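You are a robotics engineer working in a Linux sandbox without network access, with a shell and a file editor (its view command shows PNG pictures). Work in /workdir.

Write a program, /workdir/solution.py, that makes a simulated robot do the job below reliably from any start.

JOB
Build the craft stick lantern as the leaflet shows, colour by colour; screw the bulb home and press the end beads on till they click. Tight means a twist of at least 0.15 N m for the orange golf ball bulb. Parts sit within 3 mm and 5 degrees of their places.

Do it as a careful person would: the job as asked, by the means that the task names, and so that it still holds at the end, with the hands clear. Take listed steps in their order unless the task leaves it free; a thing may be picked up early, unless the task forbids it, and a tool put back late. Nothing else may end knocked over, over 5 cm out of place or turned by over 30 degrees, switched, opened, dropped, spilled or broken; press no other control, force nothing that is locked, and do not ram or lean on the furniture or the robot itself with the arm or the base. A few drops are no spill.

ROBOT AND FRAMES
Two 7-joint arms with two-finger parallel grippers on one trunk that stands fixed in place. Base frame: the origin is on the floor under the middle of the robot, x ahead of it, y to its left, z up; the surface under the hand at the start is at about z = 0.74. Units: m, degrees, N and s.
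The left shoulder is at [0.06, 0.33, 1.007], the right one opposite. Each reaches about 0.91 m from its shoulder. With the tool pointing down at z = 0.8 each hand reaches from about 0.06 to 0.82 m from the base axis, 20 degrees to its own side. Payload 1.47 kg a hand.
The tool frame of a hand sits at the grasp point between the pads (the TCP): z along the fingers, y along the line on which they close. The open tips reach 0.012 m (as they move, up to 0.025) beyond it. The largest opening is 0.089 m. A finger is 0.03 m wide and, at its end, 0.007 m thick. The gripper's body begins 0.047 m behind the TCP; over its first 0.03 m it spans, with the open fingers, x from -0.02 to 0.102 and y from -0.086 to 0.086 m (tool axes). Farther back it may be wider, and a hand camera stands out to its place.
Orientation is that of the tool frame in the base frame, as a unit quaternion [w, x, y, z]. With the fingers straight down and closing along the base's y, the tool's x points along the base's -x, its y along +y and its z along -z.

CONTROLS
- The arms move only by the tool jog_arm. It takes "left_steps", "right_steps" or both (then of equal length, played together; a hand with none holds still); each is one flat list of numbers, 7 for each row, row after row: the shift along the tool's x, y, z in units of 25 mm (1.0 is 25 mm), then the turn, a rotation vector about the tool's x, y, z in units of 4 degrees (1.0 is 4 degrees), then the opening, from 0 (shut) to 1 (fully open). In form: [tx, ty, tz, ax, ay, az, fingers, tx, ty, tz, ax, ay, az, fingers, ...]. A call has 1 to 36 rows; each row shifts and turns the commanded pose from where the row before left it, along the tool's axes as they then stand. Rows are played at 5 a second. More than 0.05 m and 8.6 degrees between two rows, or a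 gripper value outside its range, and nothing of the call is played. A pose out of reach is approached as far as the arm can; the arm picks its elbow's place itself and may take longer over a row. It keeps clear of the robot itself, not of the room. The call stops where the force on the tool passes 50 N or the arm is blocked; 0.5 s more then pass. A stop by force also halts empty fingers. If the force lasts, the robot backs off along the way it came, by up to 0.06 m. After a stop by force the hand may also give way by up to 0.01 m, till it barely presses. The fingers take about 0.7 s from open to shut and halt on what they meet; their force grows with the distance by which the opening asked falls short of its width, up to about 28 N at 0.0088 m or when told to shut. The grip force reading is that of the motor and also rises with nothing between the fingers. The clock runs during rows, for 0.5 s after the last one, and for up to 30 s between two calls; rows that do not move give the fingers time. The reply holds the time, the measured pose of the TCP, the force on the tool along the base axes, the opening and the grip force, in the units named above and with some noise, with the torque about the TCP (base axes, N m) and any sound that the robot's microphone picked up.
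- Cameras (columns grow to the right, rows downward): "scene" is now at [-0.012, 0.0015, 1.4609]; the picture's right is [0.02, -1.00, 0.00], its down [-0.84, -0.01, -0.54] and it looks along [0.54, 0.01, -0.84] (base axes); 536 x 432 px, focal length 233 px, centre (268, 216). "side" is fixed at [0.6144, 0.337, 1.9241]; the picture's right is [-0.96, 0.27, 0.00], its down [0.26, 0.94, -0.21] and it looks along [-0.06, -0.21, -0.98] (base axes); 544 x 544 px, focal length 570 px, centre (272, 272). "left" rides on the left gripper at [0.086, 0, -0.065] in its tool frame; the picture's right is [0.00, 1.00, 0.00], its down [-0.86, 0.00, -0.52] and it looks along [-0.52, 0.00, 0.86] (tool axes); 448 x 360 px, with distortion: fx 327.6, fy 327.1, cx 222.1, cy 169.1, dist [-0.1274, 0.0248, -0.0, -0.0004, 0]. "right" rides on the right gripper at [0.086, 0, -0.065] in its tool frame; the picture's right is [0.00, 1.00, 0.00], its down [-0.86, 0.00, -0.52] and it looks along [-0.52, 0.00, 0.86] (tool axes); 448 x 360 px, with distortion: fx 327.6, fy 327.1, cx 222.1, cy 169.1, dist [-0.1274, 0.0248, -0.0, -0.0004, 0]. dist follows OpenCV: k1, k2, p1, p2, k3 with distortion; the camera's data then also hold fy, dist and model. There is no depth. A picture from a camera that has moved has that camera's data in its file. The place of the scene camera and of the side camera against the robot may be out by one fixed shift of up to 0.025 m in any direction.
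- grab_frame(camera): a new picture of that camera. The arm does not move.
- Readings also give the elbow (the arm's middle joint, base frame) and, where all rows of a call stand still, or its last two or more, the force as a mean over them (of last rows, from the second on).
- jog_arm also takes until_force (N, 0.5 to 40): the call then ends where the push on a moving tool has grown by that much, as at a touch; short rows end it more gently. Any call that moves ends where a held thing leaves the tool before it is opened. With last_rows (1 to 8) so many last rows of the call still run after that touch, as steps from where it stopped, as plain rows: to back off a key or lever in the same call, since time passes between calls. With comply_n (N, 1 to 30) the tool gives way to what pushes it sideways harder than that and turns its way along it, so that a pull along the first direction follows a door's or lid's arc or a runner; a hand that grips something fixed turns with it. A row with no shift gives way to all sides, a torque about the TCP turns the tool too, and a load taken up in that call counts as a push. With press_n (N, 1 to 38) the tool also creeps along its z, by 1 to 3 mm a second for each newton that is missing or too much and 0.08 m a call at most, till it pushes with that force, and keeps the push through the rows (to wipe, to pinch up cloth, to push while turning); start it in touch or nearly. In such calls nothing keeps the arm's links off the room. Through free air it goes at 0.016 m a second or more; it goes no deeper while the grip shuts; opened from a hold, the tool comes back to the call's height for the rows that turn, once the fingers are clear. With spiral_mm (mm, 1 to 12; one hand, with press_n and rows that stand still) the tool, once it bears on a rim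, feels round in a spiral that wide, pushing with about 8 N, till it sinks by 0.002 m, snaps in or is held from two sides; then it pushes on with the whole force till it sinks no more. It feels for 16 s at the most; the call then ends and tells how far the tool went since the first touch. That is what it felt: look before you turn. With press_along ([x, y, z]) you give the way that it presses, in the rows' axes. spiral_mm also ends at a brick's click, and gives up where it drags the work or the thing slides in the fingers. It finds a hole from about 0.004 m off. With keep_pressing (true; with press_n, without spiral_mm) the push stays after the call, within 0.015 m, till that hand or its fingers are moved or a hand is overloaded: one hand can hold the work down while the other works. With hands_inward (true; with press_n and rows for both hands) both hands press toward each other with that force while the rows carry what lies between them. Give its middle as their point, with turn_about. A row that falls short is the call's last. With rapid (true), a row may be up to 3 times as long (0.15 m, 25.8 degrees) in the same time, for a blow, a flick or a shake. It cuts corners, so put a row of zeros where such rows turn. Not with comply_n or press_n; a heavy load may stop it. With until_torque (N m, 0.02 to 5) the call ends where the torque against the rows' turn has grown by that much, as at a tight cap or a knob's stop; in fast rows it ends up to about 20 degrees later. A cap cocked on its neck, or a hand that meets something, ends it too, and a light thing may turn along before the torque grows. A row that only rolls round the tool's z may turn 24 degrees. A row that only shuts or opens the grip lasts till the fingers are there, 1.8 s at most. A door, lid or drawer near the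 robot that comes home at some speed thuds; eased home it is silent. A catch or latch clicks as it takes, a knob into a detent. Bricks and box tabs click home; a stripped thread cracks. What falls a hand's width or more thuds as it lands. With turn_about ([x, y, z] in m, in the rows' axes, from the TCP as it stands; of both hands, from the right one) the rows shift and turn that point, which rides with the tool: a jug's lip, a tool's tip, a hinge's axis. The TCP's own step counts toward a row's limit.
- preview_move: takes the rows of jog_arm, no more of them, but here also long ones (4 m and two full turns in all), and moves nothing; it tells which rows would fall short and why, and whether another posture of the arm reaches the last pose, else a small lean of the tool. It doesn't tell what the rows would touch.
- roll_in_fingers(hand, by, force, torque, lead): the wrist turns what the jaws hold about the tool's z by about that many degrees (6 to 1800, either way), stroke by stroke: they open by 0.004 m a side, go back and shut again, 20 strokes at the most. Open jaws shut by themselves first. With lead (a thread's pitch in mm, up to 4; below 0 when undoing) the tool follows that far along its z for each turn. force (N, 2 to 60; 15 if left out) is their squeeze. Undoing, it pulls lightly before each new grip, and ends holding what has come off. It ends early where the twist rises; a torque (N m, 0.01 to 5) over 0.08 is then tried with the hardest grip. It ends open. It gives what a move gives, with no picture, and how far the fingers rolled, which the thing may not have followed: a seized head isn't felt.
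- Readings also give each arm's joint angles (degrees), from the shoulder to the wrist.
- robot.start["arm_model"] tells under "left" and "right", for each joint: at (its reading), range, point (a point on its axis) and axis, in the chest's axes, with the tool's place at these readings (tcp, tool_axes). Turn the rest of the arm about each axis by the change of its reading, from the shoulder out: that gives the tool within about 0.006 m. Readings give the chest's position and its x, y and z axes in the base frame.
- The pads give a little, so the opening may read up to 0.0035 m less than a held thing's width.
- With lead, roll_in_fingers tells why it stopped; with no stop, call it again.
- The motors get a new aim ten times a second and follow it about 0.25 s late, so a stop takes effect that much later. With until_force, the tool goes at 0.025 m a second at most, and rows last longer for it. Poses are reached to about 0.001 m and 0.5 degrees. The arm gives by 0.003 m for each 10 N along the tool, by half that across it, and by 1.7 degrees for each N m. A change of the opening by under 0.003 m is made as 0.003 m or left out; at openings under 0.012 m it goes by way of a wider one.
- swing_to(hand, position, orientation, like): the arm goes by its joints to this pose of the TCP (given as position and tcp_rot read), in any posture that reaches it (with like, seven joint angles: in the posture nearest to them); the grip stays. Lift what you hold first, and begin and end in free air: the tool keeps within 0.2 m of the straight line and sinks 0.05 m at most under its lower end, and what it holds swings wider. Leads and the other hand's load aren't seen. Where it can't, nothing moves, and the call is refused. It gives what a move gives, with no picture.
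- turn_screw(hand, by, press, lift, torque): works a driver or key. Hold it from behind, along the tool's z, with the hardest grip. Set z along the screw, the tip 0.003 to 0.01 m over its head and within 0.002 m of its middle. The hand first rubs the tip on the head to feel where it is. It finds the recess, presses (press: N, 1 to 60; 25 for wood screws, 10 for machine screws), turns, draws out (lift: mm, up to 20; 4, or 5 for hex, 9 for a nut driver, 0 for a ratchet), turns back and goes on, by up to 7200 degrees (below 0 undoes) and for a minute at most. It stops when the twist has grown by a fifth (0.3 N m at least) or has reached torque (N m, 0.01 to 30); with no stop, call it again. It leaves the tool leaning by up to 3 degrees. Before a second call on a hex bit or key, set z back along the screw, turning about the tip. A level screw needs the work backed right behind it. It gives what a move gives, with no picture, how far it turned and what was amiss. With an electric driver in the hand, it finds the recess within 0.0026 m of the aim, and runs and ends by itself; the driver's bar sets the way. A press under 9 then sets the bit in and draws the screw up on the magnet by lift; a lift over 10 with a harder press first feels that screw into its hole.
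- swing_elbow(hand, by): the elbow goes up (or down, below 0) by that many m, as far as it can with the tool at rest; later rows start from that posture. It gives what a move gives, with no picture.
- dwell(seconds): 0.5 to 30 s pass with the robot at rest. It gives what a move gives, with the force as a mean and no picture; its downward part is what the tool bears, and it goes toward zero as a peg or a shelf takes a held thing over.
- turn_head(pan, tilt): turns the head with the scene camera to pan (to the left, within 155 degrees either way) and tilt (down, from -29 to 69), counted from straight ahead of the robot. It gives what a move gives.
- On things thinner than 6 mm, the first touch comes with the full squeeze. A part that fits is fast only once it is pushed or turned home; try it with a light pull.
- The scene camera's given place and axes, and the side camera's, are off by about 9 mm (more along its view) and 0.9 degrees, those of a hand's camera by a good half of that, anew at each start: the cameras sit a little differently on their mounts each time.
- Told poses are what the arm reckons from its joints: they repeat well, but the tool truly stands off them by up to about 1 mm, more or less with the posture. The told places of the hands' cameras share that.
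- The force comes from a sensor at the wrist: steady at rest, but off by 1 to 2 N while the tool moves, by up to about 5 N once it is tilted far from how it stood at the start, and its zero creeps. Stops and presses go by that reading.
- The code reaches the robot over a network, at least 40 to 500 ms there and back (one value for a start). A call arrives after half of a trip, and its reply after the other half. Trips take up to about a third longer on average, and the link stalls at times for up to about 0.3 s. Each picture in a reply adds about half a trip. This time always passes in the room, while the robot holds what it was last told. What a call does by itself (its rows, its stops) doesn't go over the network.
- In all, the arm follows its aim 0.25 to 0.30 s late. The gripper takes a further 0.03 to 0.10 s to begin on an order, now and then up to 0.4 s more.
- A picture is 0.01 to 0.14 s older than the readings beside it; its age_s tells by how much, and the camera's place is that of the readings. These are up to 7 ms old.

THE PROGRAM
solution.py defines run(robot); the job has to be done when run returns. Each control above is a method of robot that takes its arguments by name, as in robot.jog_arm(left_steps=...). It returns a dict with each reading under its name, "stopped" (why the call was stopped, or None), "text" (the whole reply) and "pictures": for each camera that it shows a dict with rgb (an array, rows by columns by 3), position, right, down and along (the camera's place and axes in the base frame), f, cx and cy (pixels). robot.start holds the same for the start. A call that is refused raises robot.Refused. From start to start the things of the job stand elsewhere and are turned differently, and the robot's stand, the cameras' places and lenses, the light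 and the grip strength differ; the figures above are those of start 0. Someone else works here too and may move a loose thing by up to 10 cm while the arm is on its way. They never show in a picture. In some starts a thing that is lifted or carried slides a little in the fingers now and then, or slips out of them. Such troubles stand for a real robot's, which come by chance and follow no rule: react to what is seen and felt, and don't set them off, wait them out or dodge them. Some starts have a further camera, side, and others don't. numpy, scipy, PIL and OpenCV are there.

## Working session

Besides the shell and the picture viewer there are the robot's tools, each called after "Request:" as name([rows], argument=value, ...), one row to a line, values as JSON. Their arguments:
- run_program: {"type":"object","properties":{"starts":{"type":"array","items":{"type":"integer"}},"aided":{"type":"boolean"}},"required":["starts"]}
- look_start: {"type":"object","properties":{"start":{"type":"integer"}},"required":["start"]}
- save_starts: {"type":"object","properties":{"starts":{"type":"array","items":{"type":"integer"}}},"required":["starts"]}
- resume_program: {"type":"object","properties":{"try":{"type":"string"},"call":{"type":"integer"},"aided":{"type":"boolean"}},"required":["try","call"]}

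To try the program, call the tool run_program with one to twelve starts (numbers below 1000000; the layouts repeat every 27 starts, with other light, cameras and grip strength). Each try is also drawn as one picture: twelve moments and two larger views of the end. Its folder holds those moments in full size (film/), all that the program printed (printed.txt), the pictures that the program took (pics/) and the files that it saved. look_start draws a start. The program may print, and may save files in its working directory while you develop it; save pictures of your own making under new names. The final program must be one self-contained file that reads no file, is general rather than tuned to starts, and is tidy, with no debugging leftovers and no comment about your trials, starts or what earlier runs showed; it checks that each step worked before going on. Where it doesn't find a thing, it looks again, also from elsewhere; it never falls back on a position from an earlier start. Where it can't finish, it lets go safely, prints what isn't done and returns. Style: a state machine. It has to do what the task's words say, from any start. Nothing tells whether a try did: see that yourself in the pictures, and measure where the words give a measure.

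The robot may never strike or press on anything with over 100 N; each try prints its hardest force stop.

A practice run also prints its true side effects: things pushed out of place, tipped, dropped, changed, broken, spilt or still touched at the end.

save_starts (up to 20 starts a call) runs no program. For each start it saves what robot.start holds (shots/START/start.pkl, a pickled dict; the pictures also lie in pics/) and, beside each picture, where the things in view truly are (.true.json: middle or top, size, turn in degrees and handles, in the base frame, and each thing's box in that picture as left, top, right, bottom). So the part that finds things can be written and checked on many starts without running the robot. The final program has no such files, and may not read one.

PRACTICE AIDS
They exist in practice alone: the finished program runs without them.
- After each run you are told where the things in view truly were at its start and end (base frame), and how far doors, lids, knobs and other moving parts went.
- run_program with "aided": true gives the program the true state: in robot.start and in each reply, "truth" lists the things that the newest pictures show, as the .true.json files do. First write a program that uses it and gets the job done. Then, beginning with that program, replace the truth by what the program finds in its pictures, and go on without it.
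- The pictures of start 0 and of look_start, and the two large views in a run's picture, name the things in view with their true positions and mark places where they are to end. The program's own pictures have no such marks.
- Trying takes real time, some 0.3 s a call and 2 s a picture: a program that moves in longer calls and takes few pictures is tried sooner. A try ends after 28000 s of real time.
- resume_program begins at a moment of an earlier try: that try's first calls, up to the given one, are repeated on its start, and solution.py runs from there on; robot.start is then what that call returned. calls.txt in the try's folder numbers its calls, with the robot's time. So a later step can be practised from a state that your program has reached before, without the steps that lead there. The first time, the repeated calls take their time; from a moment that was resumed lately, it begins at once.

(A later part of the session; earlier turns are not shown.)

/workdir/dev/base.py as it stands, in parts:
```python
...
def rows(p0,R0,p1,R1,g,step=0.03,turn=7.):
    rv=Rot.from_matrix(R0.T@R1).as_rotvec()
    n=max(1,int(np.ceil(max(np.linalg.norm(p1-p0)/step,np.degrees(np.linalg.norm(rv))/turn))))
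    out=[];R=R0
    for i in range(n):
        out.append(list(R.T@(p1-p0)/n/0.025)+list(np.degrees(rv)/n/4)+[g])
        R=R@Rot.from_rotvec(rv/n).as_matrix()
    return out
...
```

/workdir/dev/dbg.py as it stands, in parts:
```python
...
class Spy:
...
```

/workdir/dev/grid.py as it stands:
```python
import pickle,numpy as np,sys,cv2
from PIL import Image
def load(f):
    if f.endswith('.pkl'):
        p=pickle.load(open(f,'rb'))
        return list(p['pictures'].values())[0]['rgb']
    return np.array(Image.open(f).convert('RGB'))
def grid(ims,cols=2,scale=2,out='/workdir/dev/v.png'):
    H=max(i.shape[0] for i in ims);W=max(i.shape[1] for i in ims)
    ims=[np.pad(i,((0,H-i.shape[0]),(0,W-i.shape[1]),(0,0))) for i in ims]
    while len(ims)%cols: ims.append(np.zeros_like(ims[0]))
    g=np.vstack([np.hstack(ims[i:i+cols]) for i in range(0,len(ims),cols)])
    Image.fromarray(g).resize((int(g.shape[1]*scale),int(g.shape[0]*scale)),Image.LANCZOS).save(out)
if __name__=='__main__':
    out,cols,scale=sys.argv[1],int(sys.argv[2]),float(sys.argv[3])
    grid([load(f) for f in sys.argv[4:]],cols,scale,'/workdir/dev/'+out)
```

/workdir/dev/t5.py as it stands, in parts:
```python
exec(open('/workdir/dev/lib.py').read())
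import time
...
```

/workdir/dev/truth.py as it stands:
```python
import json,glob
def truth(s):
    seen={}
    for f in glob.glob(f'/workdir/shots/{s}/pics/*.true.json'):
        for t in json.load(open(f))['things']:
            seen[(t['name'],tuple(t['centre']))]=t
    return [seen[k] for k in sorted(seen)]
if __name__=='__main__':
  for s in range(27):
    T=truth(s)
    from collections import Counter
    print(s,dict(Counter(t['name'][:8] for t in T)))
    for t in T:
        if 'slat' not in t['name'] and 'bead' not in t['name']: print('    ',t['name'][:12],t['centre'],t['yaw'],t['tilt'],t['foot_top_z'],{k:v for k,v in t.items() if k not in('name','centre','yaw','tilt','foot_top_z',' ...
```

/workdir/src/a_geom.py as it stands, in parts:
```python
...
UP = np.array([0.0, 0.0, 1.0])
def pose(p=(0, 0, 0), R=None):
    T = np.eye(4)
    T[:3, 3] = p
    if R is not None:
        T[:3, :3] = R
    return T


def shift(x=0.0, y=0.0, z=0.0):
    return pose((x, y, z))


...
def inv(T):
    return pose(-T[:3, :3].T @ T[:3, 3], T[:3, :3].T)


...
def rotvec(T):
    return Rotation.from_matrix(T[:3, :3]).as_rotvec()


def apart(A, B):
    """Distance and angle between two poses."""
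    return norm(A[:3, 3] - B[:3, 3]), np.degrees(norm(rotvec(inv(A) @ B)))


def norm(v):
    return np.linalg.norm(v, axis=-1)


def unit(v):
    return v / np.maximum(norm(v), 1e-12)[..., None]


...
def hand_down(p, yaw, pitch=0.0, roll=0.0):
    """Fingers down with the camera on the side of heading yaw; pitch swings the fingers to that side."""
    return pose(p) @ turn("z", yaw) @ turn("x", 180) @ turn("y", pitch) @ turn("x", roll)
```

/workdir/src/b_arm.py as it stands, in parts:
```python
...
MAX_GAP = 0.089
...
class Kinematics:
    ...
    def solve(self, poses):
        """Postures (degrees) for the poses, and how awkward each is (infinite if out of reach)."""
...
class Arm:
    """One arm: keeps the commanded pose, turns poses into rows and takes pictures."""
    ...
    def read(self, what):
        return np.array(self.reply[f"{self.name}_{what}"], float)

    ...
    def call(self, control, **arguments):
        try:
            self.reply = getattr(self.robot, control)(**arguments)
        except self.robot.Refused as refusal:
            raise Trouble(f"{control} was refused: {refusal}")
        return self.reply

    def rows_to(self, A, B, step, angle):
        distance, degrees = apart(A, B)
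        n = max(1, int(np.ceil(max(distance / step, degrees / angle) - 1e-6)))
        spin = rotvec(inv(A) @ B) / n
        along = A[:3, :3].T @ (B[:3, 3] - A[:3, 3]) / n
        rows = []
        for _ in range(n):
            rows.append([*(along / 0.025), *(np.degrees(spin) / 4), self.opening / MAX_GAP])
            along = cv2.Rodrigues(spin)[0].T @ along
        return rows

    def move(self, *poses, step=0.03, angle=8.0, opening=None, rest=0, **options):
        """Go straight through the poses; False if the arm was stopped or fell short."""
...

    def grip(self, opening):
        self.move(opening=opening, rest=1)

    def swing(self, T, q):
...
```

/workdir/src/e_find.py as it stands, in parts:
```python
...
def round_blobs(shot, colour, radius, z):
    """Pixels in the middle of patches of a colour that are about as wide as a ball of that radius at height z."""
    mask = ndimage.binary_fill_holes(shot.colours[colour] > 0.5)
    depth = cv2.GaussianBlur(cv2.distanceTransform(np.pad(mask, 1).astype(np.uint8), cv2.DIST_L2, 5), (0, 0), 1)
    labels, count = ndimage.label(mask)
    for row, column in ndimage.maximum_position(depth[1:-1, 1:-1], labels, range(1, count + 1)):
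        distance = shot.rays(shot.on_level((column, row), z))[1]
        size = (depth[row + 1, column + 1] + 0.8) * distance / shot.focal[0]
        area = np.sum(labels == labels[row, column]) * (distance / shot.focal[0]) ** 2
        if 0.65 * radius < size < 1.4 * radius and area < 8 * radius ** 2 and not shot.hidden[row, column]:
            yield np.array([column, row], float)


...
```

```bash
cd /workdir && ls -d runs/011*; cat runs/011_start1/out.txt; echo; head -48 runs/011_start3/out.txt | cut -c1-50
```

```text
runs/011_start1
runs/011_start3
rest
[ 0.   -0.14 -0.6   0.11 -0.04  0.03]
[-0.14 -0.   -0.3   0.11 -0.04  0.03]
[-0.14 -0.   -0.4   0.11 -0.04  0.03]
[-0.14 -0.   -0.3   0.11 -0.04  0.03]
steps down 2mm
[ 0.14 -0.14  0.    0.11 -0.04  0.03] [ 16.4 -10.5   1.5 123.1   0.4  67.4  62.7]
[-0.21  0.21  0.3   0.11 -0.04  0.03] [ 16.3 -10.5   1.5 123.4   0.4  67.   62.7]
[-0.28  0.14  0.2   0.11 -0.04  0.03] [ 16.3 -10.4   1.5 123.7   0.4  66.6  62.7]
[ 0.21  0.07  0.6   0.11 -0.04  0.03] [ 16.3 -10.3   1.5 123.9   0.4  66.3  62.7]
[-0.07  0.07  0.3   0.11 -0.04  0.03] [ 16.3 -10.2   1.6 124.2   0.4  66.   62.7]
[ 0.14  0.14  0.2   0.11 -0.04  0.03] [ 16.3 -10.2   1.6 124.4   0.4  65.6  62.7]
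[-0.14 -0.14  0.7   0.11 -0.04  0.03] [ 16.3 -10.    1.6 124.7   0.4  65.3  62.7]
[-0.28 -0.28 -0.3   0.26  0.02  0.03] [ 16.3 -10.    1.6 124.9   0.4  65.   62.7]
[ 0.07  0.07 -0.3   0.11 -0.04  0.03] [ 16.3  -9.9   1.6 125.1   0.4  64.7  62.7]
[-0.14 -0.14 -0.2   0.11 -0.04  0.03] [ 16.3  -9.8   1.6 125.3   0.4  64.4  62.7]
repeat
[ 0.    0.    0.6   0.11 -0.04  0.03]
[ 0.14  0.    0.5   0.11 -0.04  0.03]
[ 0.35 -0.07  0.4   0.11 -0.04  0.03]
[ 0.57  0.14 -0.2   0.11 -0.04  0.03]
[ 0.42  0.57  0.2   0.11 -0.04  0.03]
feedback
[-0.21 -0.78 -0.3   0.11 -0.04  0.03]
[ 0.07  0.78  0.3   0.11 -0.04  0.03]
[-0.49 -0.35 -0.2  -0.34  0.39  0.03]
[ 0.42 -0.14 -0.6  -0.04 -0.11 -0.08]
[ 0.14  0.42  0.7  -0.04 -0.11  0.03]
[-0.78 -0.07  0.3  -0.04 -0.11  0.03]
feedback no dither
[ 0.7   0.15  0.   -0.04 -0.11  0.04]
[ 0.49  0.22  0.1  -0.04 -0.11  0.04]
[-0.3  -0.27 -0.6   0.34  0.23  0.04]
[-0.58 -0.55  0.2  -0.04 -0.11  0.04]
[ 0.35  0.22  0.2  -0.04 -0.11  0.04]
[ 0.27  0.15  0.1  -0.04 -0.11 -0.11]
lateral 0.3mm with 2mm descent
[-0.13  0.82 -0.6  -0.03 -0.36  0.18]
[-0.21  0.73  0.7  -0.03 -0.36  0.18]
[-0.08  0.43 -0.2  -0.03 -0.36  0.18]
[ 0.55  0.48  0.1  -0.03 -0.36  0.33]
[ 0.54  0.32  0.1  -0.03 -0.36  0.33]
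[ 0.18  0.24 -0.4   0.02 -0.26  0.33]
[-0.11  0.36  0.5  -0.03 -0.36  0.33]
[ 0.87  0.62  0.4   0.02 -0.26  0.33]
rest
[ 0.2   0.35 -0.2   0.   -0.    0.25]
[-0.09  0.05 -0.2   0.   -0.    0.25]
[-0.09  0.05 -0.1   0.   -0.    0.25]
[-0.09  0.05 -0.1   0.   -0.    0.25]
steps down 2mm
[-0.16  0.32  0.1   0.   -0.    0.25] [ 21.1  26.7   1.7  76.2  -0.8  77.2 -37. ]
[-0.12  0.19  0.1   0.06 -0.1   0.25] [ 21.1  26.7   1.7  76.5  -0.8  76.9 -37. ]
[-0.19 -0.12  0.2   0.06 -0.1   0.25] [ 21.1  26.7   1.7  76.9  -0.8  76.5 -37. ]
[ 0.05  0.09  0.4   0.   -0.    0.25] [ 21.   26.7   1.7  77.2  -0.8  76.2 -37. ]
[-0.17  0.1  -0.4   0.   -0.    0.25] [ 21.   26.7   1.7  77.4  -0.8  76.  -37. ]
[ 0.09 -0.05 -0.2   0.   -0.    0.25] [ 21.   26.7   1.8  77.7  -0.9  75.6 -37. ]
[ 0.24  0.21  0.1   0.   -0.    0.25] [ 21.   26.7   1.8  78.   -0.9  75.3 -37. ]
[ 0.24  0.21  0.    0.06 -0.1   0.25] [ 21.   26.8   1.8  78.3  -0.9  75.  -37. ]
[ 0.09 -0.05  0.3   0.06 -0.1   0.25] [ 21.   26.8   1.8  78.6  -0.9  74.6 -37. ]
[ 0.05  0.09  0.1   0.   -0.    0.25] [ 21.   26.8   1.8  78.9  -0.9  74.3 -37. ]
repeat
[ 0.06  0.31  0.    0.06 -0.1   0.25]
[ 0.03  0.45  0.    0.   -0.    0.25]
[ 0.03  0.45  0.3   0.   -0.    0.25]
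[-0.11  0.41 -0.1   0.   -0.    0.25]
[-0.11  0.41  0.    0.   -0.    0.25]
feedback
[ 0.21 -0.24  0.5   0.06 -0.1  -0.26]
[-0.51 -0.28 -0.3   0.06 -0.1   0.16]
[ 0.18  0.71 -0.2  -0.06  0.1  -0.26]
[ 0.23 -0.6  -0.5  -0.06  0.1   0.16]
[-0.41  0.7   0.6  -0.06  0.1   0.16]
[ 0.3  -0.29 -0.1  -0.06  0.1  -0.26]
feedback no dither
[-0.14 -0.31 -0.7   0.06 -0.1  -0.09]
[-0.   -0.27  0.9   0.06 -0.1  -0.09]
[ 0.45  0.51 -0.2   0.06 -0.1   0.42]
[-0.45 -0.24 -0.1   0.06 -0.1  -0.09]
[-0.48 -0.1   0.4  -0.27  0.24 -0.09]
[ 0.18  0.44 -0.3   0.06 -0.1  -0.09]
lateral 0.3mm with 2mm descent
[-0.24  0.66  0.5  -0.1  -0.06 -0.08]
[ 0.08  0.52  0.2  -0.1  -0.06 -0.08]
[-0.05  0.19  0.3  -0.1  -0.06 -0.08]
[-1.    0.45 -0.3  -0.1  -0.06 -0.08]
[-0.28  0.78  0.09 -0.1  -0.06 -0.08]
[-0.38  0.32  0.09 -0.1  -0.06 -0.08]
[-0.31 -0.25 -0.   -0.1  -0.06 -0.08]
[ 0.17  0.45  0.29 -0.1  -0.06 -0.08]

rest
[ 0.49  0.21  0.    0.   -0.    0.18]
[ 0.42  0.42 -0.1   0.   -0.    0.18]
[ 0.42  0.42 -0.1   0.   -0.    0.18]
[ 0.42  0.42 -0.1   0.   -0.    0.18]
steps down 2mm
[ 0.42  0.28 -0.1  -0.11  0.04  0.18] [ 19.4 -10.4
[-0.35 -0.35  0.   -0.11  0.04  0.18] [ 19.4 -10.3
[-0.42 -0.57 -0.1   0.   -0.    0.18] [ 19.4 -10.3
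[ 0.42  0.28 -0.1   0.   -0.    0.18] [ 19.3 -10.2
[-0.49 -0.49  0.1   0.   -0.    0.18] [ 19.4 -10.1
[-0.35 -0.35  0.2   0.   -0.    0.18] [ 19.4 -10. 
[-0.21 -0.21  0.4   0.   -0.    0.18] [ 19.4  -9.9
[-0.42 -0.14  0.5   0.   -0.    0.18] [ 19.4  -9.9
[-0.21 -0.07 -0.4   0.   -0.    0.18] [ 19.3  -9.8
[-0.35  0.07 -0.2   0.   -0.    0.18] [ 19.3  -9.7
repeat
[ 0.21 -0.07  0.4   0.   -0.    0.18]
[ 0.28  0.   -0.7   0.   -0.    0.18]
[ 0.14  0.28 -0.4   0.04  0.11  0.18]
[ 0.    0.    0.6  -0.11  0.04  0.18]
[-0.35  0.35  0.2   0.   -0.    0.18]
feedback
[ 0.64 -0.35  0.3   0.    0.   -0.33]
[-0.64 -0.07 -0.5  -0.11  0.04  0.18]
[ 0.35 -0.07  0.   -0.11  0.04  0.18]
[-0.14  0.14  0.    0.06 -0.15 -0.23]
[ 0.14  0.28  0.4   0.06 -0.15 -0.23]
[-0.14 -0.42 -0.4   0.34  0.23  0.28]
feedback no dither
[-0.22 -0.2   0.2  -0.27  0.24 -0.22]
[-0.15  0.01  0.1   0.02 -0.26  0.3 ]
[ 0.7   0.57  0.2   0.02 -0.26 -0.22]
[-0.58 -0.69  0.1   0.03  0.36  0.15]
[ 0.34 -0.06  0.1  -0.02  0.26  0.15]
[ 0.34 -0.21 -0.9   0.14 -0.56 -0.47]
lateral 0.3mm with 2mm descent
[-0.12 -0.73  0.3   0.06 -0.15 -0.29]
[-0.66 -0.18  0.6   0.06 -0.15 -0.29]
[ 0.34  0.36  0.39  0.06 -0.15 -0.14]
[ 0.   -0.15  0.7   0.06 -0.15 -0.29]
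[ 0.15 -0.31  0.49  0.06 -0.15 -0.29]
[ 0.03 -0.75  0.5   0.06 -0.15 -0.29]
[ 0.75 -0.21  0.69  0.06 -0.15 -0.29]
[-0.01  0.41  0.3   0.06 -0.15 -0.29]
rest
[ 0.45 -0.03  0.1   0.02 -0.26 -0.  ]
[ 0.31 -0.06  0.1   0.02 -0.26 -0.  ]
```

```bash
cd /workdir
python3 - <<'E'
s=open('/workdir/src/b_arm.py').read()
old=s[s.index("        rows = []\n        for T in poses:"):s.index("    def grip(self")]
new='''        rows, path = [], [self.aim]
        for T in poses:
            rows += self.rows_to(path[-1], T, step, angle)
            path.append(T)
        rows += [[0] * 6 + [self.opening / MAX_GAP]] * rest
        for i in range(0, len(rows), 36):
            steps = [float(v) for row in rows[i:i + 36] for v in row]
            if self.call("jog_arm", **{self.name + "_steps": steps}, **options)["stopped"]:
                break
        distance, degrees = apart(self.tool, path[-1])
        arrived = not self.reply["stopped"] and distance < 0.006 and degrees < 2.5
        self.aim = path[-1] if arrived and "press_n" not in options else self.halted_at(path)
        return arrived

    def halted_at(self, path):
        """The commanded pose after a halt: on the path, as far along it as the tool got."""
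        tool = self.tool
        for A, B in list(zip(path, path[1:]))[-1:]:
            line = B[:3, 3] - A[:3, 3]
            if norm(line) > 0.002 and apart(A, B)[1] < 0.1:
                T = pose(A[:3, 3] + unit(line) * np.dot(unit(line), tool[:3, 3] - A[:3, 3]), A[:3, :3])
                if apart(T, tool)[0] < 0.002:
                    return T
        return tool

'''
open('/workdir/src/b_arm.py','w').write(s.replace(old,new))
E
cat > dev/exp4.py <<'E'
def run(robot):
    robot = Spy(robot)
    a = Arm(robot,'right')
    log=[]
    def goto(a, T):
        q, c = a.kin.solve([T])
        a.swing(T, q[0])
    def snap(name):
        r = robot.grab_frame(camera=a.name)
        log.append(dict(name=name, hand=a.name, pic=r['pictures'][a.name], tool=a.tool, aim=a.aim, gap=a.gap, truth=r.get('truth')))
        pickle.dump(log, open('log.pkl','wb'))
        return [(x['name'][:1],x['centre'],x['yaw'],x['tilt']) for x in r['truth'] if 'base' in x['name'] or 'slat' in x['name'] and x['centre'][2]>0.765]
    def err(T):
        D=inv(T)@a.tool
        return np.concatenate([D[:3,3]*1000, np.degrees(rotvec(D))]).round(1)
    a.opening=0.032
    goto(a, hand_down((0.555,-0.222,0.90), -87))
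    a.move(hand_down((0.555,-0.222,0.778), -87), rest=1)
    a.grip(0.0)
    c=np.array([0.4988,0.003,0])
    T=hand_down(c+0.06*np.array([-.7071,-.7071,0])+UP*0.922,-44.7)
    a.move(hand_down((0.555,-0.222,0.96), -87), shift(z=0.035)@T, rest=1)
    for k,(dx,dy) in enumerate(((0,0),(0,1),(0,-1),(1,0),(-1,0),(0,2),(0,-2),(2,0),(-2,0))):
        U=T@shift(dx/1000,dy/1000)
        a.move(shift(z=0.006)@U, U)
        ok=a.move(shift(z=-0.028)@U, step=0.004, until_force=8, rest=2)
        print(dx,dy,ok,err(U),a.read('contact_force'),a.read('wrist_torque'),snap(f'b{dx}{dy}'))
        a.move(U)
    for k,(dx,dy) in enumerate(((0,3),(3,0),(-2,-2))):
        U=T@shift(dx/1000,dy/1000)
        goto(a,shift(z=0.01)@U); a.move(U)
        ok=a.move(shift(z=-0.028)@U, step=0.004, until_force=2, rest=2)
        print(dx,dy,ok,err(U),snap(f'c{dx}{dy}'))
        if not ok:
            a.move(rest=3, press_n=5, spiral_mm=4)
            print('  spiral',err(U),a.read('contact_force'),a.reply['stopped'],a.reply['text'].split('head pan')[1][-200:],snap(f'd{dx}{dy}'))
        a.move(shift(z=0.925-a.aim[2,3])@a.aim)
E
cat src/a_geom.py src/b_arm.py dev/dbg.py dev/exp4.py > solution.py
```

```text
(no output)
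```

Request:
resume_program(try="008_start1", call=16, aided=true)

```text
start 1: the program ran to its end; ended at 189 s after 61 calls; force stops 0; side effects: lantern slat6 is still touched; picture: runs/012_start1/film.png
truly, at the start (base frame, m): lantern base middle [0.499, 0.003, 0.813], turned 136.0 degrees; green slat middle [0.592, 0.35, 0.756], turned -84.0 degrees; green slat middle [0.482, -0.245, 0.752], turned 130.0 degrees; yellow slat middle [0.506, 0.34, 0.756], turned -84.0 degrees; yellow slat middle [0.744, 0.287, 0.756], turned -83.0 degrees; red slat middle [0.642, -0.217, 0.756], turned -87.0 degrees; red slat middle [0.635, 0.355, 0.756], turned -84.0 degrees; green slat middle [0.555, -0.222, 0.756], turned -87.0 degrees; green slat middle [0.549, 0.345, 0.756], turned -84.0 degrees; yellow slat middle [0.627, 0.233, 0.756], turned 6.0 degrees; yellow slat middle [0.685, -0.215, 0.756], turned -87.0 degrees; red slat middle [0.678, 0.36, 0.756], turned -84.0 degrees; red slat middle [0.599, -0.219, 0.756], turned -87.0 degrees; handle frame middle [0.772, 0.049, 0.773], turned -96.0 degrees; orange golf ball bulb middle [0.636, -0.327, 0.785], turned 93.0 degrees; blue end bead middle [0.734, -0.15, 0.757], turned 87.0 degrees
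truly, at the end (base frame, m): lantern base middle [0.496, 0.001, 0.813], turned 135.0 degrees; green slat middle [0.592, 0.35, 0.756], turned -84.0 degrees; green slat middle [0.482, -0.245, 0.752], turned 130.0 degrees; yellow slat middle [0.506, 0.34, 0.756], turned -84.0 degrees; yellow slat middle [0.744, 0.287, 0.756], turned -83.0 degrees; red slat middle [0.642, -0.217, 0.756], turned -87.0 degrees; red slat middle [0.635, 0.355, 0.756], turned -84.0 degrees; green slat middle [0.455, -0.042, 0.904], turned -45.0 degrees; green slat middle [0.549, 0.345, 0.756], turned -84.0 degrees; yellow slat middle [0.627, 0.233, 0.756], turned 6.0 degrees; yellow slat middle [0.685, -0.215, 0.756], turned -87.0 degrees; red slat middle [0.678, 0.36, 0.756], turned -84.0 degrees; red slat middle [0.599, -0.219, 0.756], turned -87.0 degrees; handle frame middle [0.772, 0.049, 0.773], turned -96.0 degrees; orange golf ball bulb middle [0.496, 0.001, 0.833], turned 102.0 degrees; blue end bead middle [0.734, -0.15, 0.757], turned 87.0 degrees
0 0 True [ 0.1 -0.4 28.   0.1 -0.   0.1] [0.5 0.5 0.2] [-0.04  0.04 -0.02] [('l', [0.499, 0.003, 0.813], 135.0, 0), ('g', [0.456, -0.039, 0.871], -45.0, 1)]
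0 1 True [ 0.1 -0.8 27.6  0.3  0.   0.3] [3.  1.6 0.5] [ 0.03  0.05 -0.09] [('l', [0.499, 0.003, 0.813], 135.0, 0), ('g', [0.456, -0.04, 0.872], -45.0, 1)]
0 -1 False [ 0.1  0.2  8.8  0.  -0.   0.1] [-0.2 -0.4  0. ] [-0.01  0.06 -0.03] [('l', [0.498, 0.003, 0.813], 135.0, 0), ('g', [0.457, -0.039, 0.891], -45.0, 1)]
1 0 True [-0.2  0.3 27.6  0.1 -0.   0.1] [0.2 0.4 0. ] [-0.02  0.08  0.  ] [('l', [0.498, 0.002, 0.813], 135.0, 0), ('g', [0.456, -0.04, 0.872], -45.0, 1)]
-1 0 False [ 1.1 -0.4  9.8  0.1 -0.   0.1] [ 0.2  0.  -0.2] [-0.03  0.03  0.  ] [('l', [0.498, 0.002, 0.813], 135.0, 0), ('g', [0.456, -0.039, 0.89], -45.0, 0)]
0 2 True [ 0.2 -0.7 27.6  0.3  0.   0.2] [3.  0.5 1.2] [ 0.01  0.   -0.03] [('l', [0.498, 0.002, 0.813], 135.0, 0), ('g', [0.455, -0.04, 0.872], -45.0, 0)]
0 -2 False [ 0.4 -0.4  6.7  0.2 -0.2 -0. ] [0.3 0.2 0.3] [-0.02  0.05  0.  ] [('l', [0.497, 0.002, 0.813], 135.0, 0), ('g', [0.458, -0.038, 0.893], -45.0, 0)]
2 0 False [-0.5 -0.7  8.   0.2 -0.2 -0. ] [0.2 0.  0.2] [-0.01  0.07  0.  ] [('l', [0.497, 0.002, 0.813], 135.0, 0), ('g', [0.457, -0.04, 0.892], -45.0, 1)]
-2 0 False [ 1.1 -0.4  8.4  0.1 -0.   0.1] [ 0.  -0.7  0.2] [-0.01  0.05 -0.04] [('l', [0.497, 0.002, 0.813], 135.0, 0), ('g', [0.455, -0.038, 0.891], -45.0, 1)]
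0 3 False [-0.3 -0.4  9.5 -0.1  0.1  0.1] [('l', [0.497, 0.002, 0.813], 135.0, 0), ('g', [0.454, -0.041, 0.89], -45.0, 1)]
  spiral [-0.1 -0.7 88.7 -0.1  0.1  0.1] [ 1.1  0.9 -0.1] None , tilt: [5.5, 51.9] [('l', [0.497, 0.001, 0.813], 135.0, 0), ('g', [0.454, -0.041, 0.811], -45.0, 1)]
3 0 False [ 0.2 -0.2  6.5 -0.1  0.1 -0. ] [('l', [0.497, 0.001, 0.813], 135.0, 0), ('g', [0.458, -0.041, 0.893], -45.0, 0)]
  spiral [-2.5  2.4 82.8 -0.6  0.4 -0. ] [0.1 0.3 0. ] None , tilt: [5.5, 51.9] [('l', [0.497, 0.001, 0.813], 135.0, 0), ('g', [0.454, -0.042, 0.817], -45.0, 1)]
-2 -2 False [-0.1 -0.2  6.7  0.  -0.   0.1] [('l', [0.496, 0.001, 0.813], 135.0, 0), ('g', [0.456, -0.036, 0.893], -45.0, 0)]
  spiral [ 2.4  4.8 86.   0.   0.7  0.1] [-0.1  1.4  0. ] None , tilt: [5.5, 51.9] [('l', [0.496, 0.001, 0.813], 135.0, 0), ('g', [0.454, -0.042, 0.814], -45.0, 1)]
```

```bash
cd /workdir
python3 - <<'E'
exec(open('dev/lib.py').read())
from PIL import Image
import os
ims=[]
for s in range(27):
    f=f'shots/{s}/pics/000_side.png'
    if not os.path.exists(f): print(s,'no side'); continue
    im=np.array(Image.open(f).convert('RGB')); cam=json.load(open(f[:-3]+'json'))
    b=[t for t in truth(s) if 'bead' in t['name']]
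    if not b: print(s,'no bead'); continue
    d=np.array(b[0]['centre'])-cam['position']; u=np.array([d@cam['right'],d@cam['down']])/(d@np.array(cam['along']))*cam['f']+[cam['cx'],cam['cy']]
    u=u.astype(int); im=np.pad(im,((70,70),(70,70),(0,0)))[u[1]:u[1]+140,u[0]:u[0]+140].copy()
    im=cv2.resize(im,None,fx=2,fy=2,interpolation=cv2.INTER_CUBIC)
    cv2.putText(im,str(s),(2,18),0,0.7,(255,0,255),2); ims.append(im)
grid(ims,6,1)
E
```

```text
(no output)
```

View /workdir/dev/v.png

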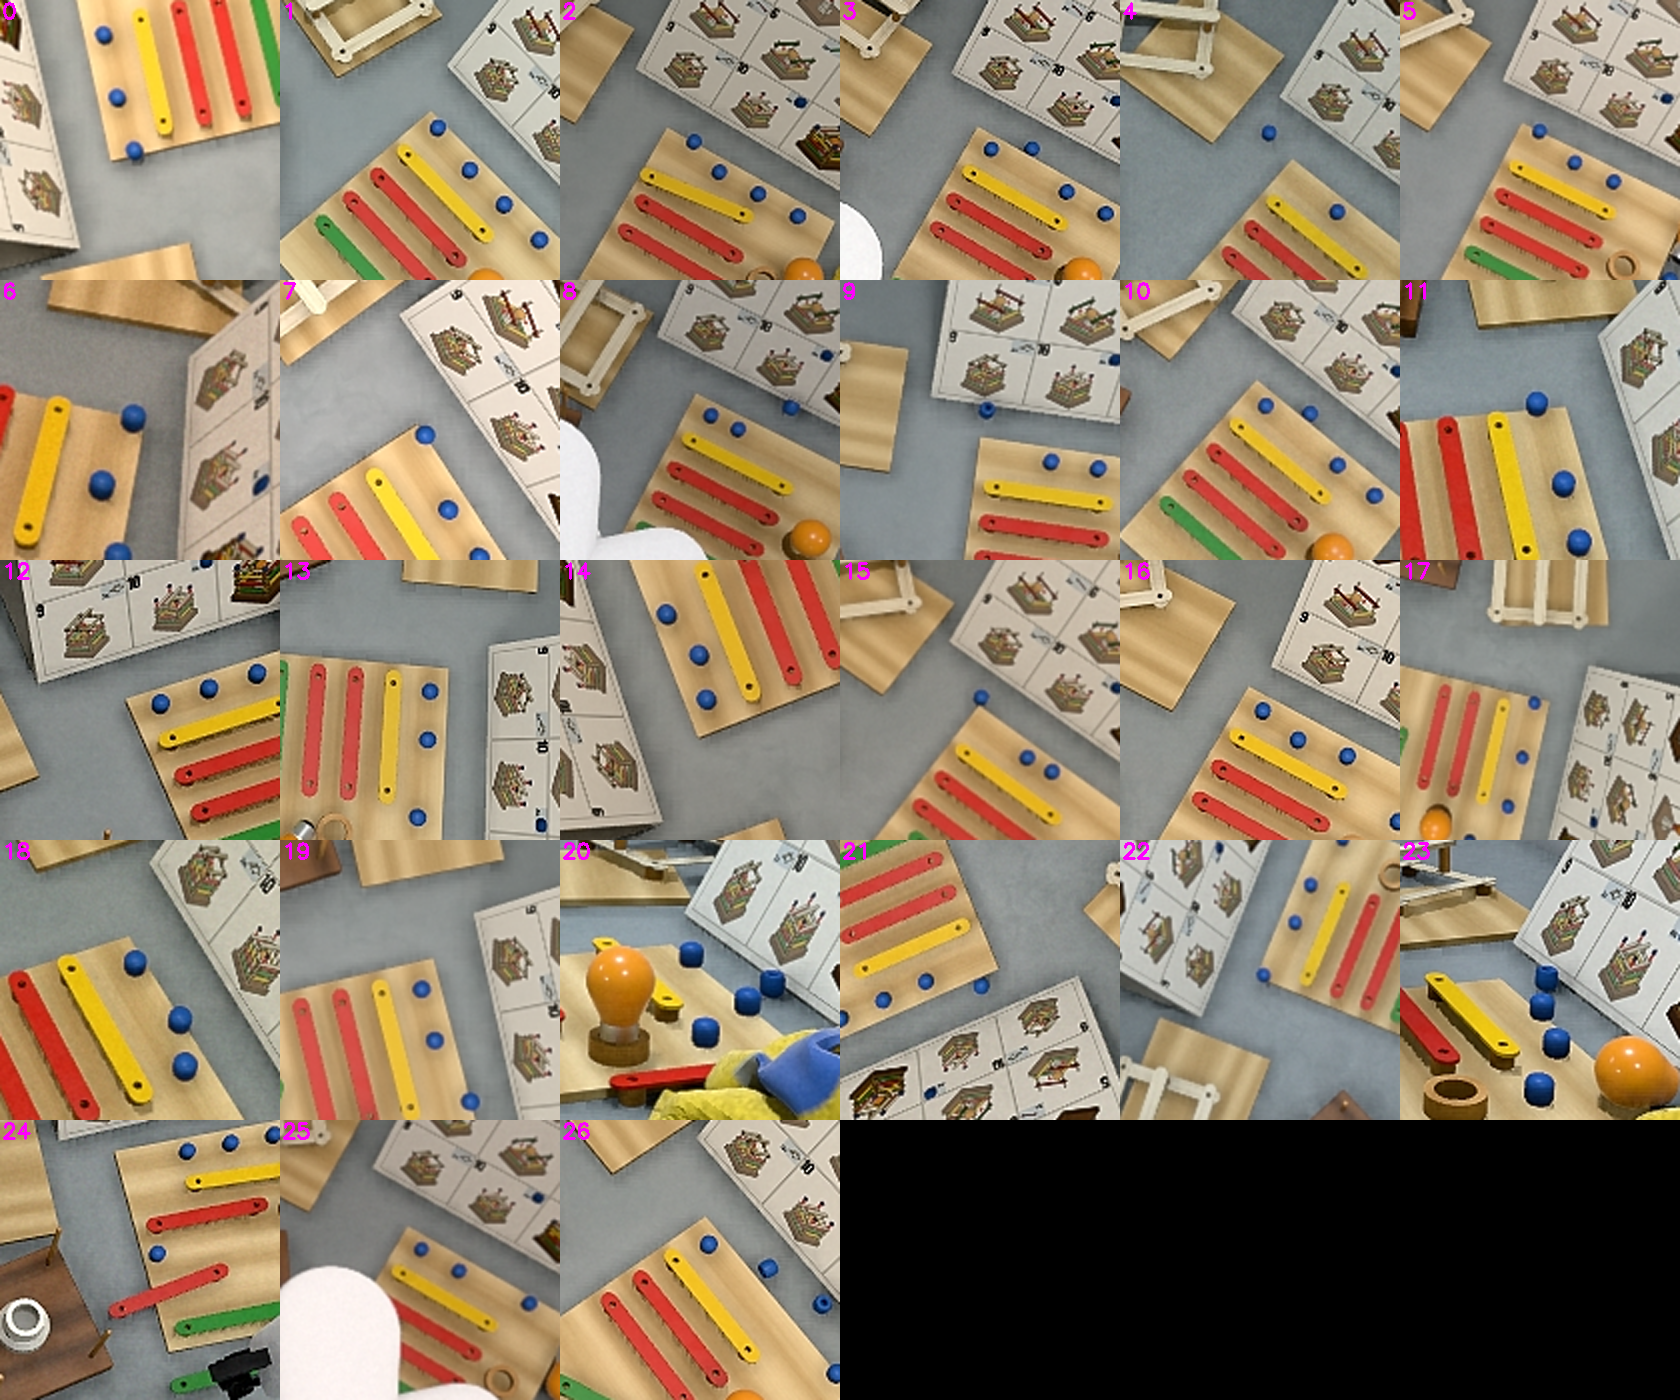

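```bash
cd /workdir
cat > dev/exp6.py <<'E'
def run(robot):
    robot = Spy(robot)
    a = Arm(robot,'right')
    log=[]
    def goto(a, T):
        q, c = a.kin.solve([T])
        a.swing(T, q[0])
    def snap(name):
        r = robot.grab_frame(camera=a.name)
        log.append(dict(name=name, hand=a.name, pic=r['pictures'][a.name], tool=a.tool, aim=a.aim, gap=a.gap, truth=r.get('truth')))
        pickle.dump(log, open('log.pkl','wb'))
        return [(x['name'][:1],x['centre'],x['yaw'],x['tilt']) for x in r['truth'] if 'base' in x['name'] or 'bead' in x['name'] and x['centre'][2]>0.765]
    def say(tag):
        print(tag,a.tool[:3,3],a.read('contact_force'),a.gap,a.reply['text'].split('head pan')[1][22:][-120:])
    a.opening=0.032
    goto(a, hand_down((0.734,-0.15,0.88), 90)); a.move(rest=1); snap('pre')
    a.move(hand_down((0.734,-0.15,0.777), 90), rest=1); snap('at')
    a.grip(0.0); snap('grip')
    T=hand_down((0.4988+0.0005,0.003-0.0849,0.925),90)
    a.move(hand_down((0.734,-0.15,0.96), 90), shift(z=0.035)@T, rest=1); snap('high')
    a.move(T,rest=1); print(snap('above'))
    a.move(shift(z=-0.04)@T, step=0.004, until_force=3, rest=2); say('touch'); print(snap('touch'))
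    for i in range(12):
        a.move(shift(z=-0.0015)@a.aim, rest=2); say(i)
        if a.reply['stopped'] or a.read('contact_force')[2]>40: break
    print(snap('pressed'))
    a.move(opening=0.032, rest=3); 
    a.move(shift(z=0.04)@T, rest=1); print(snap('after'))
E
cat src/a_geom.py src/b_arm.py dev/dbg.py dev/exp6.py > solution.py
```

```text
(no output)
```

Request:
resume_program(try="008_start1", call=16, aided=true)

```text
start 1: the program ran to its end; ended at 125 s after 29 calls; force stops 0; side effects: none; picture: runs/013_start1/film.png
truly, at the start (base frame, m): lantern base middle [0.499, 0.003, 0.813], turned 136.0 degrees; green slat middle [0.592, 0.35, 0.756], turned -84.0 degrees; green slat middle [0.482, -0.245, 0.752], turned 130.0 degrees; yellow slat middle [0.506, 0.34, 0.756], turned -84.0 degrees; yellow slat middle [0.744, 0.287, 0.756], turned -83.0 degrees; red slat middle [0.642, -0.217, 0.756], turned -87.0 degrees; red slat middle [0.635, 0.355, 0.756], turned -84.0 degrees; green slat middle [0.555, -0.222, 0.756], turned -87.0 degrees; green slat middle [0.549, 0.345, 0.756], turned -84.0 degrees; yellow slat middle [0.627, 0.233, 0.756], turned 6.0 degrees; yellow slat middle [0.685, -0.215, 0.756], turned -87.0 degrees; red slat middle [0.678, 0.36, 0.756], turned -84.0 degrees; red slat middle [0.599, -0.219, 0.756], turned -87.0 degrees; handle frame middle [0.772, 0.049, 0.773], turned -96.0 degrees; orange golf ball bulb middle [0.636, -0.327, 0.785], turned 93.0 degrees; blue end bead middle [0.734, -0.15, 0.757], turned 87.0 degrees
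truly, at the end (base frame, m): lantern base middle [0.499, 0.003, 0.813], turned 135.0 degrees; green slat middle [0.592, 0.35, 0.756], turned -84.0 degrees; green slat middle [0.482, -0.245, 0.752], turned 130.0 degrees; yellow slat middle [0.506, 0.34, 0.756], turned -84.0 degrees; yellow slat middle [0.744, 0.287, 0.756], turned -83.0 degrees; red slat middle [0.642, -0.217, 0.756], turned -87.0 degrees; red slat middle [0.635, 0.355, 0.756], turned -84.0 degrees; green slat middle [0.555, -0.222, 0.756], turned -87.0 degrees; green slat middle [0.549, 0.345, 0.756], turned -84.0 degrees; yellow slat middle [0.627, 0.233, 0.756], turned 6.0 degrees; yellow slat middle [0.685, -0.215, 0.756], turned -87.0 degrees; red slat middle [0.678, 0.36, 0.756], turned -84.0 degrees; red slat middle [0.599, -0.219, 0.756], turned -87.0 degrees; handle frame middle [0.772, 0.049, 0.773], turned -96.0 degrees; orange golf ball bulb middle [0.499, 0.003, 0.833], turned 102.0 degrees; blue end bead middle [0.499, -0.082, 0.884], turned 82.0 degrees
[('l', [0.499, 0.003, 0.813], 135.0, 0), ('b', [0.499, -0.082, 0.905], 87.0, 0)]
touch [ 0.4987 -0.0823  0.9054] [0.4 0.2 1.3] 0.0189 on the tool changed by as much as was asked; the commanded pose now lies on the row's line, as far along as the tool got
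[('l', [0.499, 0.003, 0.813], 135.0, 0), ('b', [0.499, -0.082, 0.885], 87.0, 0)]
0 [ 0.4988 -0.0821  0.9053] [-0.6 -0.3  3.9] 0.0189 
1 [ 0.4989 -0.0822  0.9052] [-1.5 -1.1  5.7] 0.0189 
2 [ 0.499  -0.0822  0.9051] [-3.2 -2.1  9.1] 0.0189 
3 [ 0.499  -0.0823  0.9042] [-3.7 -2.6  9.7] 0.0189 ard: snap
4 [ 0.499  -0.0823  0.9042] [-4.  -2.7 11.1] 0.0189 
5 [ 0.499  -0.0823  0.9041] [-5.6 -3.5 14.4] 0.0189 
6 [ 0.4991 -0.0822  0.9039] [-6.3 -4.  15.9] 0.0189 
7 [ 0.4991 -0.0818  0.9019] [-6.8 -3.9 16.2] 0.0189 
8 [ 0.4993 -0.0813  0.9002] [-6.5 -3.4 14.8] 0.0189 
9 [ 0.4992 -0.0808  0.8982] [-6.3 -2.  14.2] 0.0185 
10 [ 0.499  -0.0807  0.8964] [-6.4 -2.2 14.1] 0.0185 
11 [ 0.4992 -0.0803  0.8953] [-6.1 -2.1 14.1] 0.0185 
[('l', [0.499, 0.003, 0.813], 135.0, 0), ('b', [0.499, -0.082, 0.884], 82.0, 0)]
[('l', [0.499, 0.003, 0.813], 135.0, 0), ('b', [0.499, -0.082, 0.884], 82.0, 0)]
```

```bash
cd /workdir
grep -n snap runs/013_start1/trace.txt | cut -c1-50,240-400
cat > dev/exp7.py <<'E'
def run(robot):
    robot = Spy(robot)
    a = Arm(robot,'right')
    log=[]
    def goto(a, T):
        q, c = a.kin.solve([T])
        a.swing(T, q[0])
    def snap(name):
        r = robot.grab_frame(camera=a.name)
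        log.append(dict(name=name, hand=a.name, pic=r['pictures'][a.name], tool=a.tool, aim=a.aim, gap=a.gap, truth=r.get('truth')))
        pickle.dump(log, open('log.pkl','wb'))
        return [(x['name'][:1],x['centre'],x['yaw'],x['tilt']) for x in r['truth'] if 'base' in x['name'] or 'frame' in x['name']]
    def err(T):
        D=inv(T)@a.tool
        return np.concatenate([D[:3,3]*1000, np.degrees(rotvec(D))]).round(1)
    a.opening=0.036
    goto(a, hand_down((0.772,0.049,0.90), -6)); a.move(rest=1); snap('pre')
    print([k for k in a.reply if not k.startswith(('left','right'))])
    a.move(hand_down((0.772,0.049,0.806), -6), rest=1); snap('at')
    a.grip(0.0); snap('grip')
    c=np.array([0.4988,0.003,0])
    T=hand_down(c+UP*0.950,45.3)
    a.move(hand_down((0.772,0.049,1.0), -6), shift(z=0.05)@T, rest=1); print(snap('high'))
    a.move(shift(z=0.03)@T@shift(0,0.03), rest=1); snap('side')
    for k,(dx,dy) in enumerate(((0,0),(0,1),(0,-1),(1,0),(-1,0),(0,3),(-2,-2))):
        U=T@shift(dx/1000,dy/1000)
        goto(a,shift(z=0.01)@U); a.move(U)
        ok=a.move(shift(z=-0.03)@U, step=0.004, until_force=3, rest=2)
        print(dx,dy,ok,err(U),snap(f'c{dx}{dy}'))
        if not ok:
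            a.move(rest=3, press_n=4, spiral_mm=4)
            print('  spiral',err(U),a.read('contact_force'),a.reply['stopped'],a.reply['text'].split('head pan')[1][-200:],snap(f'd{dx}{dy}'))
        a.move(shift(z=0.955-a.aim[2,3])@a.aim)
E
cat src/a_geom.py src/b_arm.py dev/dbg.py dev/exp7.py > solution.py
```

```text
17:17 jog_arm {'right_steps': 3} t=109.9 r p[0.499
```

Request:
resume_program(try="008_start1", call=16, aided=true)

```text
start 1: the program crashed; ended at 88 s after 1 calls; force stops 0; side effects: none; picture: runs/014_start1/film.png
truly, at the start (base frame, m): lantern base middle [0.499, 0.003, 0.813], turned 136.0 degrees; green slat middle [0.592, 0.35, 0.756], turned -84.0 degrees; green slat middle [0.482, -0.245, 0.752], turned 130.0 degrees; yellow slat middle [0.506, 0.34, 0.756], turned -84.0 degrees; yellow slat middle [0.744, 0.287, 0.756], turned -83.0 degrees; red slat middle [0.642, -0.217, 0.756], turned -87.0 degrees; red slat middle [0.635, 0.355, 0.756], turned -84.0 degrees; green slat middle [0.555, -0.222, 0.756], turned -87.0 degrees; green slat middle [0.549, 0.345, 0.756], turned -84.0 degrees; yellow slat middle [0.627, 0.233, 0.756], turned 6.0 degrees; yellow slat middle [0.685, -0.215, 0.756], turned -87.0 degrees; red slat middle [0.678, 0.36, 0.756], turned -84.0 degrees; red slat middle [0.599, -0.219, 0.756], turned -87.0 degrees; handle frame middle [0.772, 0.049, 0.773], turned -96.0 degrees; orange golf ball bulb middle [0.636, -0.327, 0.785], turned 93.0 degrees; blue end bead middle [0.734, -0.15, 0.757], turned 87.0 degrees
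truly, at the end (base frame, m): lantern base middle [0.499, 0.003, 0.813], turned 135.0 degrees; green slat middle [0.592, 0.35, 0.756], turned -84.0 degrees; green slat middle [0.482, -0.245, 0.752], turned 130.0 degrees; yellow slat middle [0.506, 0.34, 0.756], turned -84.0 degrees; yellow slat middle [0.744, 0.287, 0.756], turned -83.0 degrees; red slat middle [0.642, -0.217, 0.756], turned -87.0 degrees; red slat middle [0.635, 0.355, 0.756], turned -84.0 degrees; green slat middle [0.555, -0.222, 0.756], turned -87.0 degrees; green slat middle [0.549, 0.345, 0.756], turned -84.0 degrees; yellow slat middle [0.627, 0.233, 0.756], turned 6.0 degrees; yellow slat middle [0.685, -0.215, 0.756], turned -87.0 degrees; red slat middle [0.678, 0.36, 0.756], turned -84.0 degrees; red slat middle [0.599, -0.219, 0.756], turned -87.0 degrees; handle frame middle [0.772, 0.049, 0.773], turned -96.0 degrees; orange golf ball bulb middle [0.499, 0.003, 0.833], turned 102.0 degrees; blue end bead middle [0.734, -0.15, 0.757], turned 87.0 degrees
Traceback (most recent call last):
  File "solution.py", line 167, in call
    self.reply = getattr(self.robot, control)(**arguments)
                 ~~~~~~~~~~~~~~~~~~~~~~~~~~~~^^^^^^^^^^^^^
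  File "solution.py", line 233, in g
    try: r = f(**kw)
             ~^^^^^^
Refused: it found no way there; nothing moved

During handling of the above exception, another exception occurred:

Traceback (most recent call last):
  File "solution.py", line 265, in run
    goto(a, hand_down((0.772,0.049,0.90), -6)); a.move(rest=1); snap('pre')
    ~~~~^^^^^^^^^^^^^^^^^^^^^^^^^^^^^^^^^^^^^^
  File "solution.py", line 255, in goto
    a.swing(T, q[0])
    ~~~~~~~^^^^^^^^^
  File "solution.py", line 217, in swing
    self.call("swing_to", hand=self.name, position=T[:3, 3].tolist(),
    ~~~~~~~~~^^^^^^^^^^^^^^^^^^^^^^^^^^^^^^^^^^^^^^^^^^^^^^^^^^^^^^^^
  File "solution.py", line 169, in call
    raise Trouble(f"{control} was refused: {refusal}")
<run_path>.Trouble: swing_to was refused: it found no way there; nothing moved
```

```bash
cd /workdir && python3 - <<'E'
exec(open('dev/lib.py').read())
st=pickle.load(open('shots/1/start.pkl','rb'))
class R: start=st
a=Arm(R,'right'); k=a.kin
print(k.shoulder, k.range)
for z in (0.78,0.86,0.95,1.03):
    row=[]
    for pitch in (0,10,20,30,40,50,60,75,90):
        rs=np.arange(0.15,1.0,0.01)
        q,c=k.solve([hand_down((0.06+r,-0.33,z),0,pitch) for r in rs])
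        ok=rs[np.isfinite(c)]
        row.append(f"{pitch}:{ok.min():.2f}-{ok.max():.2f}" if len(ok) else f"{pitch}:-")
    print(z,' '.join(row))
for s in range(27):
    T=truth(s); o=[]
    for t in T:
        if 'frame' in t['name'] or 'base' in t['name'] or 'bead' in t['name'] or 'bulb' in t['name']:
            c=np.array(t['centre']); o.append(f"{t['name'].split()[-1]} {c[:2]} y{t['yaw']:.0f} L{norm(c[:2]-[.06,.33]):.2f} R{norm(c[:2]-[.06,-.33]):.2f}")
    print(s,' | '.join(x for x in o if x.startswith(('frame','base'))))
E
```

```text
[ 0.0601 -0.3301  1.007 ] [[-175.  175.]
 [-116.  118.]
 [-175.  175.]
 [  -3.  181.]
 [-175.  175.]
 [ -95.  178.]
 [-175.  175.]]
0.78 0:0.36-0.72 10:0.41-0.76 20:0.44-0.80 30:0.47-0.83 40:0.49-0.85 50:0.50-0.87 60:0.48-0.87 75:0.57-0.86 90:0.67-0.81
0.86 0:0.35-0.71 10:0.39-0.75 20:0.44-0.80 30:0.48-0.83 40:0.50-0.86 50:0.52-0.88 60:0.53-0.89 75:0.52-0.88 90:0.65-0.85
0.95 0:0.29-0.69 10:0.35-0.74 20:0.40-0.78 30:0.45-0.82 40:0.49-0.85 50:0.52-0.88 60:0.54-0.89 75:0.54-0.90 90:0.59-0.87
1.03 0:0.17-0.66 10:0.25-0.71 20:0.33-0.76 30:0.40-0.80 40:0.45-0.84 50:0.50-0.87 60:0.53-0.89 75:0.55-0.90 90:0.53-0.89
0 frame [0.837 0.131] y6 L0.80 R0.90 | base [0.51  0.067] y-24 L0.52 R0.60
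1 frame [0.772 0.049] y-96 L0.77 R0.81 | base [0.499 0.003] y136 L0.55 R0.55
2 frame [0.803 0.   ] y-100 L0.81 R0.81 | base [ 0.512 -0.074] y83 L0.61 R0.52
3 frame [ 0.833 -0.026] y172 L0.85 R0.83 | base [ 0.55  -0.041] y-176 L0.61 R0.57
4 frame [0.777 0.092] y-148 L0.76 R0.83 | base [0.481 0.051] y128 L0.51 R0.57
5 frame [0.839 0.068] y53 L0.82 R0.87 | base [0.496 0.045] y176 L0.52 R0.58
6 frame [0.846 0.057] y142 L0.83 R0.88 | base [0.509 0.   ] y-27 L0.56 R0.56
7 frame [ 0.731 -0.058] y2 L0.78 R0.72 | base [ 0.519 -0.136] y-174 L0.65 R0.50
8 frame [ 0.75  -0.074] y-92 L0.80 R0.74 | base [ 0.558 -0.074] y-81 L0.64 R0.56
9 frame [0.866 0.161] y142 L0.82 R0.94 | base [0.546 0.082] y26 L0.55 R0.64
10 frame [0.765 0.04 ] y68 L0.76 R0.80 | base [0.534 0.007] y13 L0.57 R0.58
11 frame [0.818 0.028] y96 L0.82 R0.84 | base [ 0.573 -0.007] y-105 L0.61 R0.61
12 frame [0.708 0.012] y92 L0.72 R0.73 | base [ 0.485 -0.121] y-155 L0.62 R0.47
13 frame [0.787 0.198] y-67 L0.74 R0.90 | base [0.498 0.098] y27 L0.50 R0.61
14 frame [0.904 0.186] y9 L0.86 R0.99 | base [0.554 0.166] y-116 L0.52 R0.70
15 frame [ 0.801 -0.022] y-133 L0.82 R0.80 | base [ 0.553 -0.049] y-41 L0.62 R0.57
16 frame [0.819 0.111] y36 L0.79 R0.88 | base [0.483 0.03 ] y11 L0.52 R0.56
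17 frame [0.704 0.076] y-171 L0.69 R0.76 | base [0.504 0.106] y0 L0.50 R0.62
18 frame [0.846 0.023] y110 L0.84 R0.86 | base [ 0.529 -0.051] y53 L0.60 R0.55
19 frame [0.893 0.076] y-25 L0.87 R0.93 | base [0.633 0.035] y-84 L0.64 R0.68
20 frame [0.853 0.189] y101 L0.81 R0.95 | base [0.529 0.124] y67 L0.51 R0.65
21 frame [ 0.739 -0.001] y109 L0.76 R0.75 | base [ 0.513 -0.033] y67 L0.58 R0.54
22 frame [0.805 0.083] y3 L0.78 R0.85 | base [0.549 0.056] y153 L0.56 R0.62
23 frame [0.752 0.002] y-69 L0.77 R0.77 | base [ 0.536 -0.063] y104 L0.62 R0.55
24 frame [0.854 0.033] y-71 L0.85 R0.87 | base [ 0.571 -0.031] y-81 L0.63 R0.59
25 frame [ 0.807 -0.009] y128 L0.82 R0.81 | base [ 0.545 -0.104] y-145 L0.65 R0.54
26 frame [0.792 0.107] y156 L0.77 R0.85 | base [0.521 0.019] y-19 L0.56 R0.58
```

```bash
cd /workdir
python3 dev/grid.py v.png 2 2 runs/005_start0/leaf0.pkl runs/005_start0/leaf1.pkl; python3 -c "
from PIL import Image
im=Image.open('/workdir/runs/010_start1/film.png'); print(im.size)"; ls runs/010_start1/film
```

```text
(1280, 1000)
00_25s.png
01_84s.png
02_90s.png
03_99s.png
04_105s.png
05_111s.png
06_124s.png
07_131s.png
08_138s.png
09_146s.png
10_157s.png
11_162s.png
```

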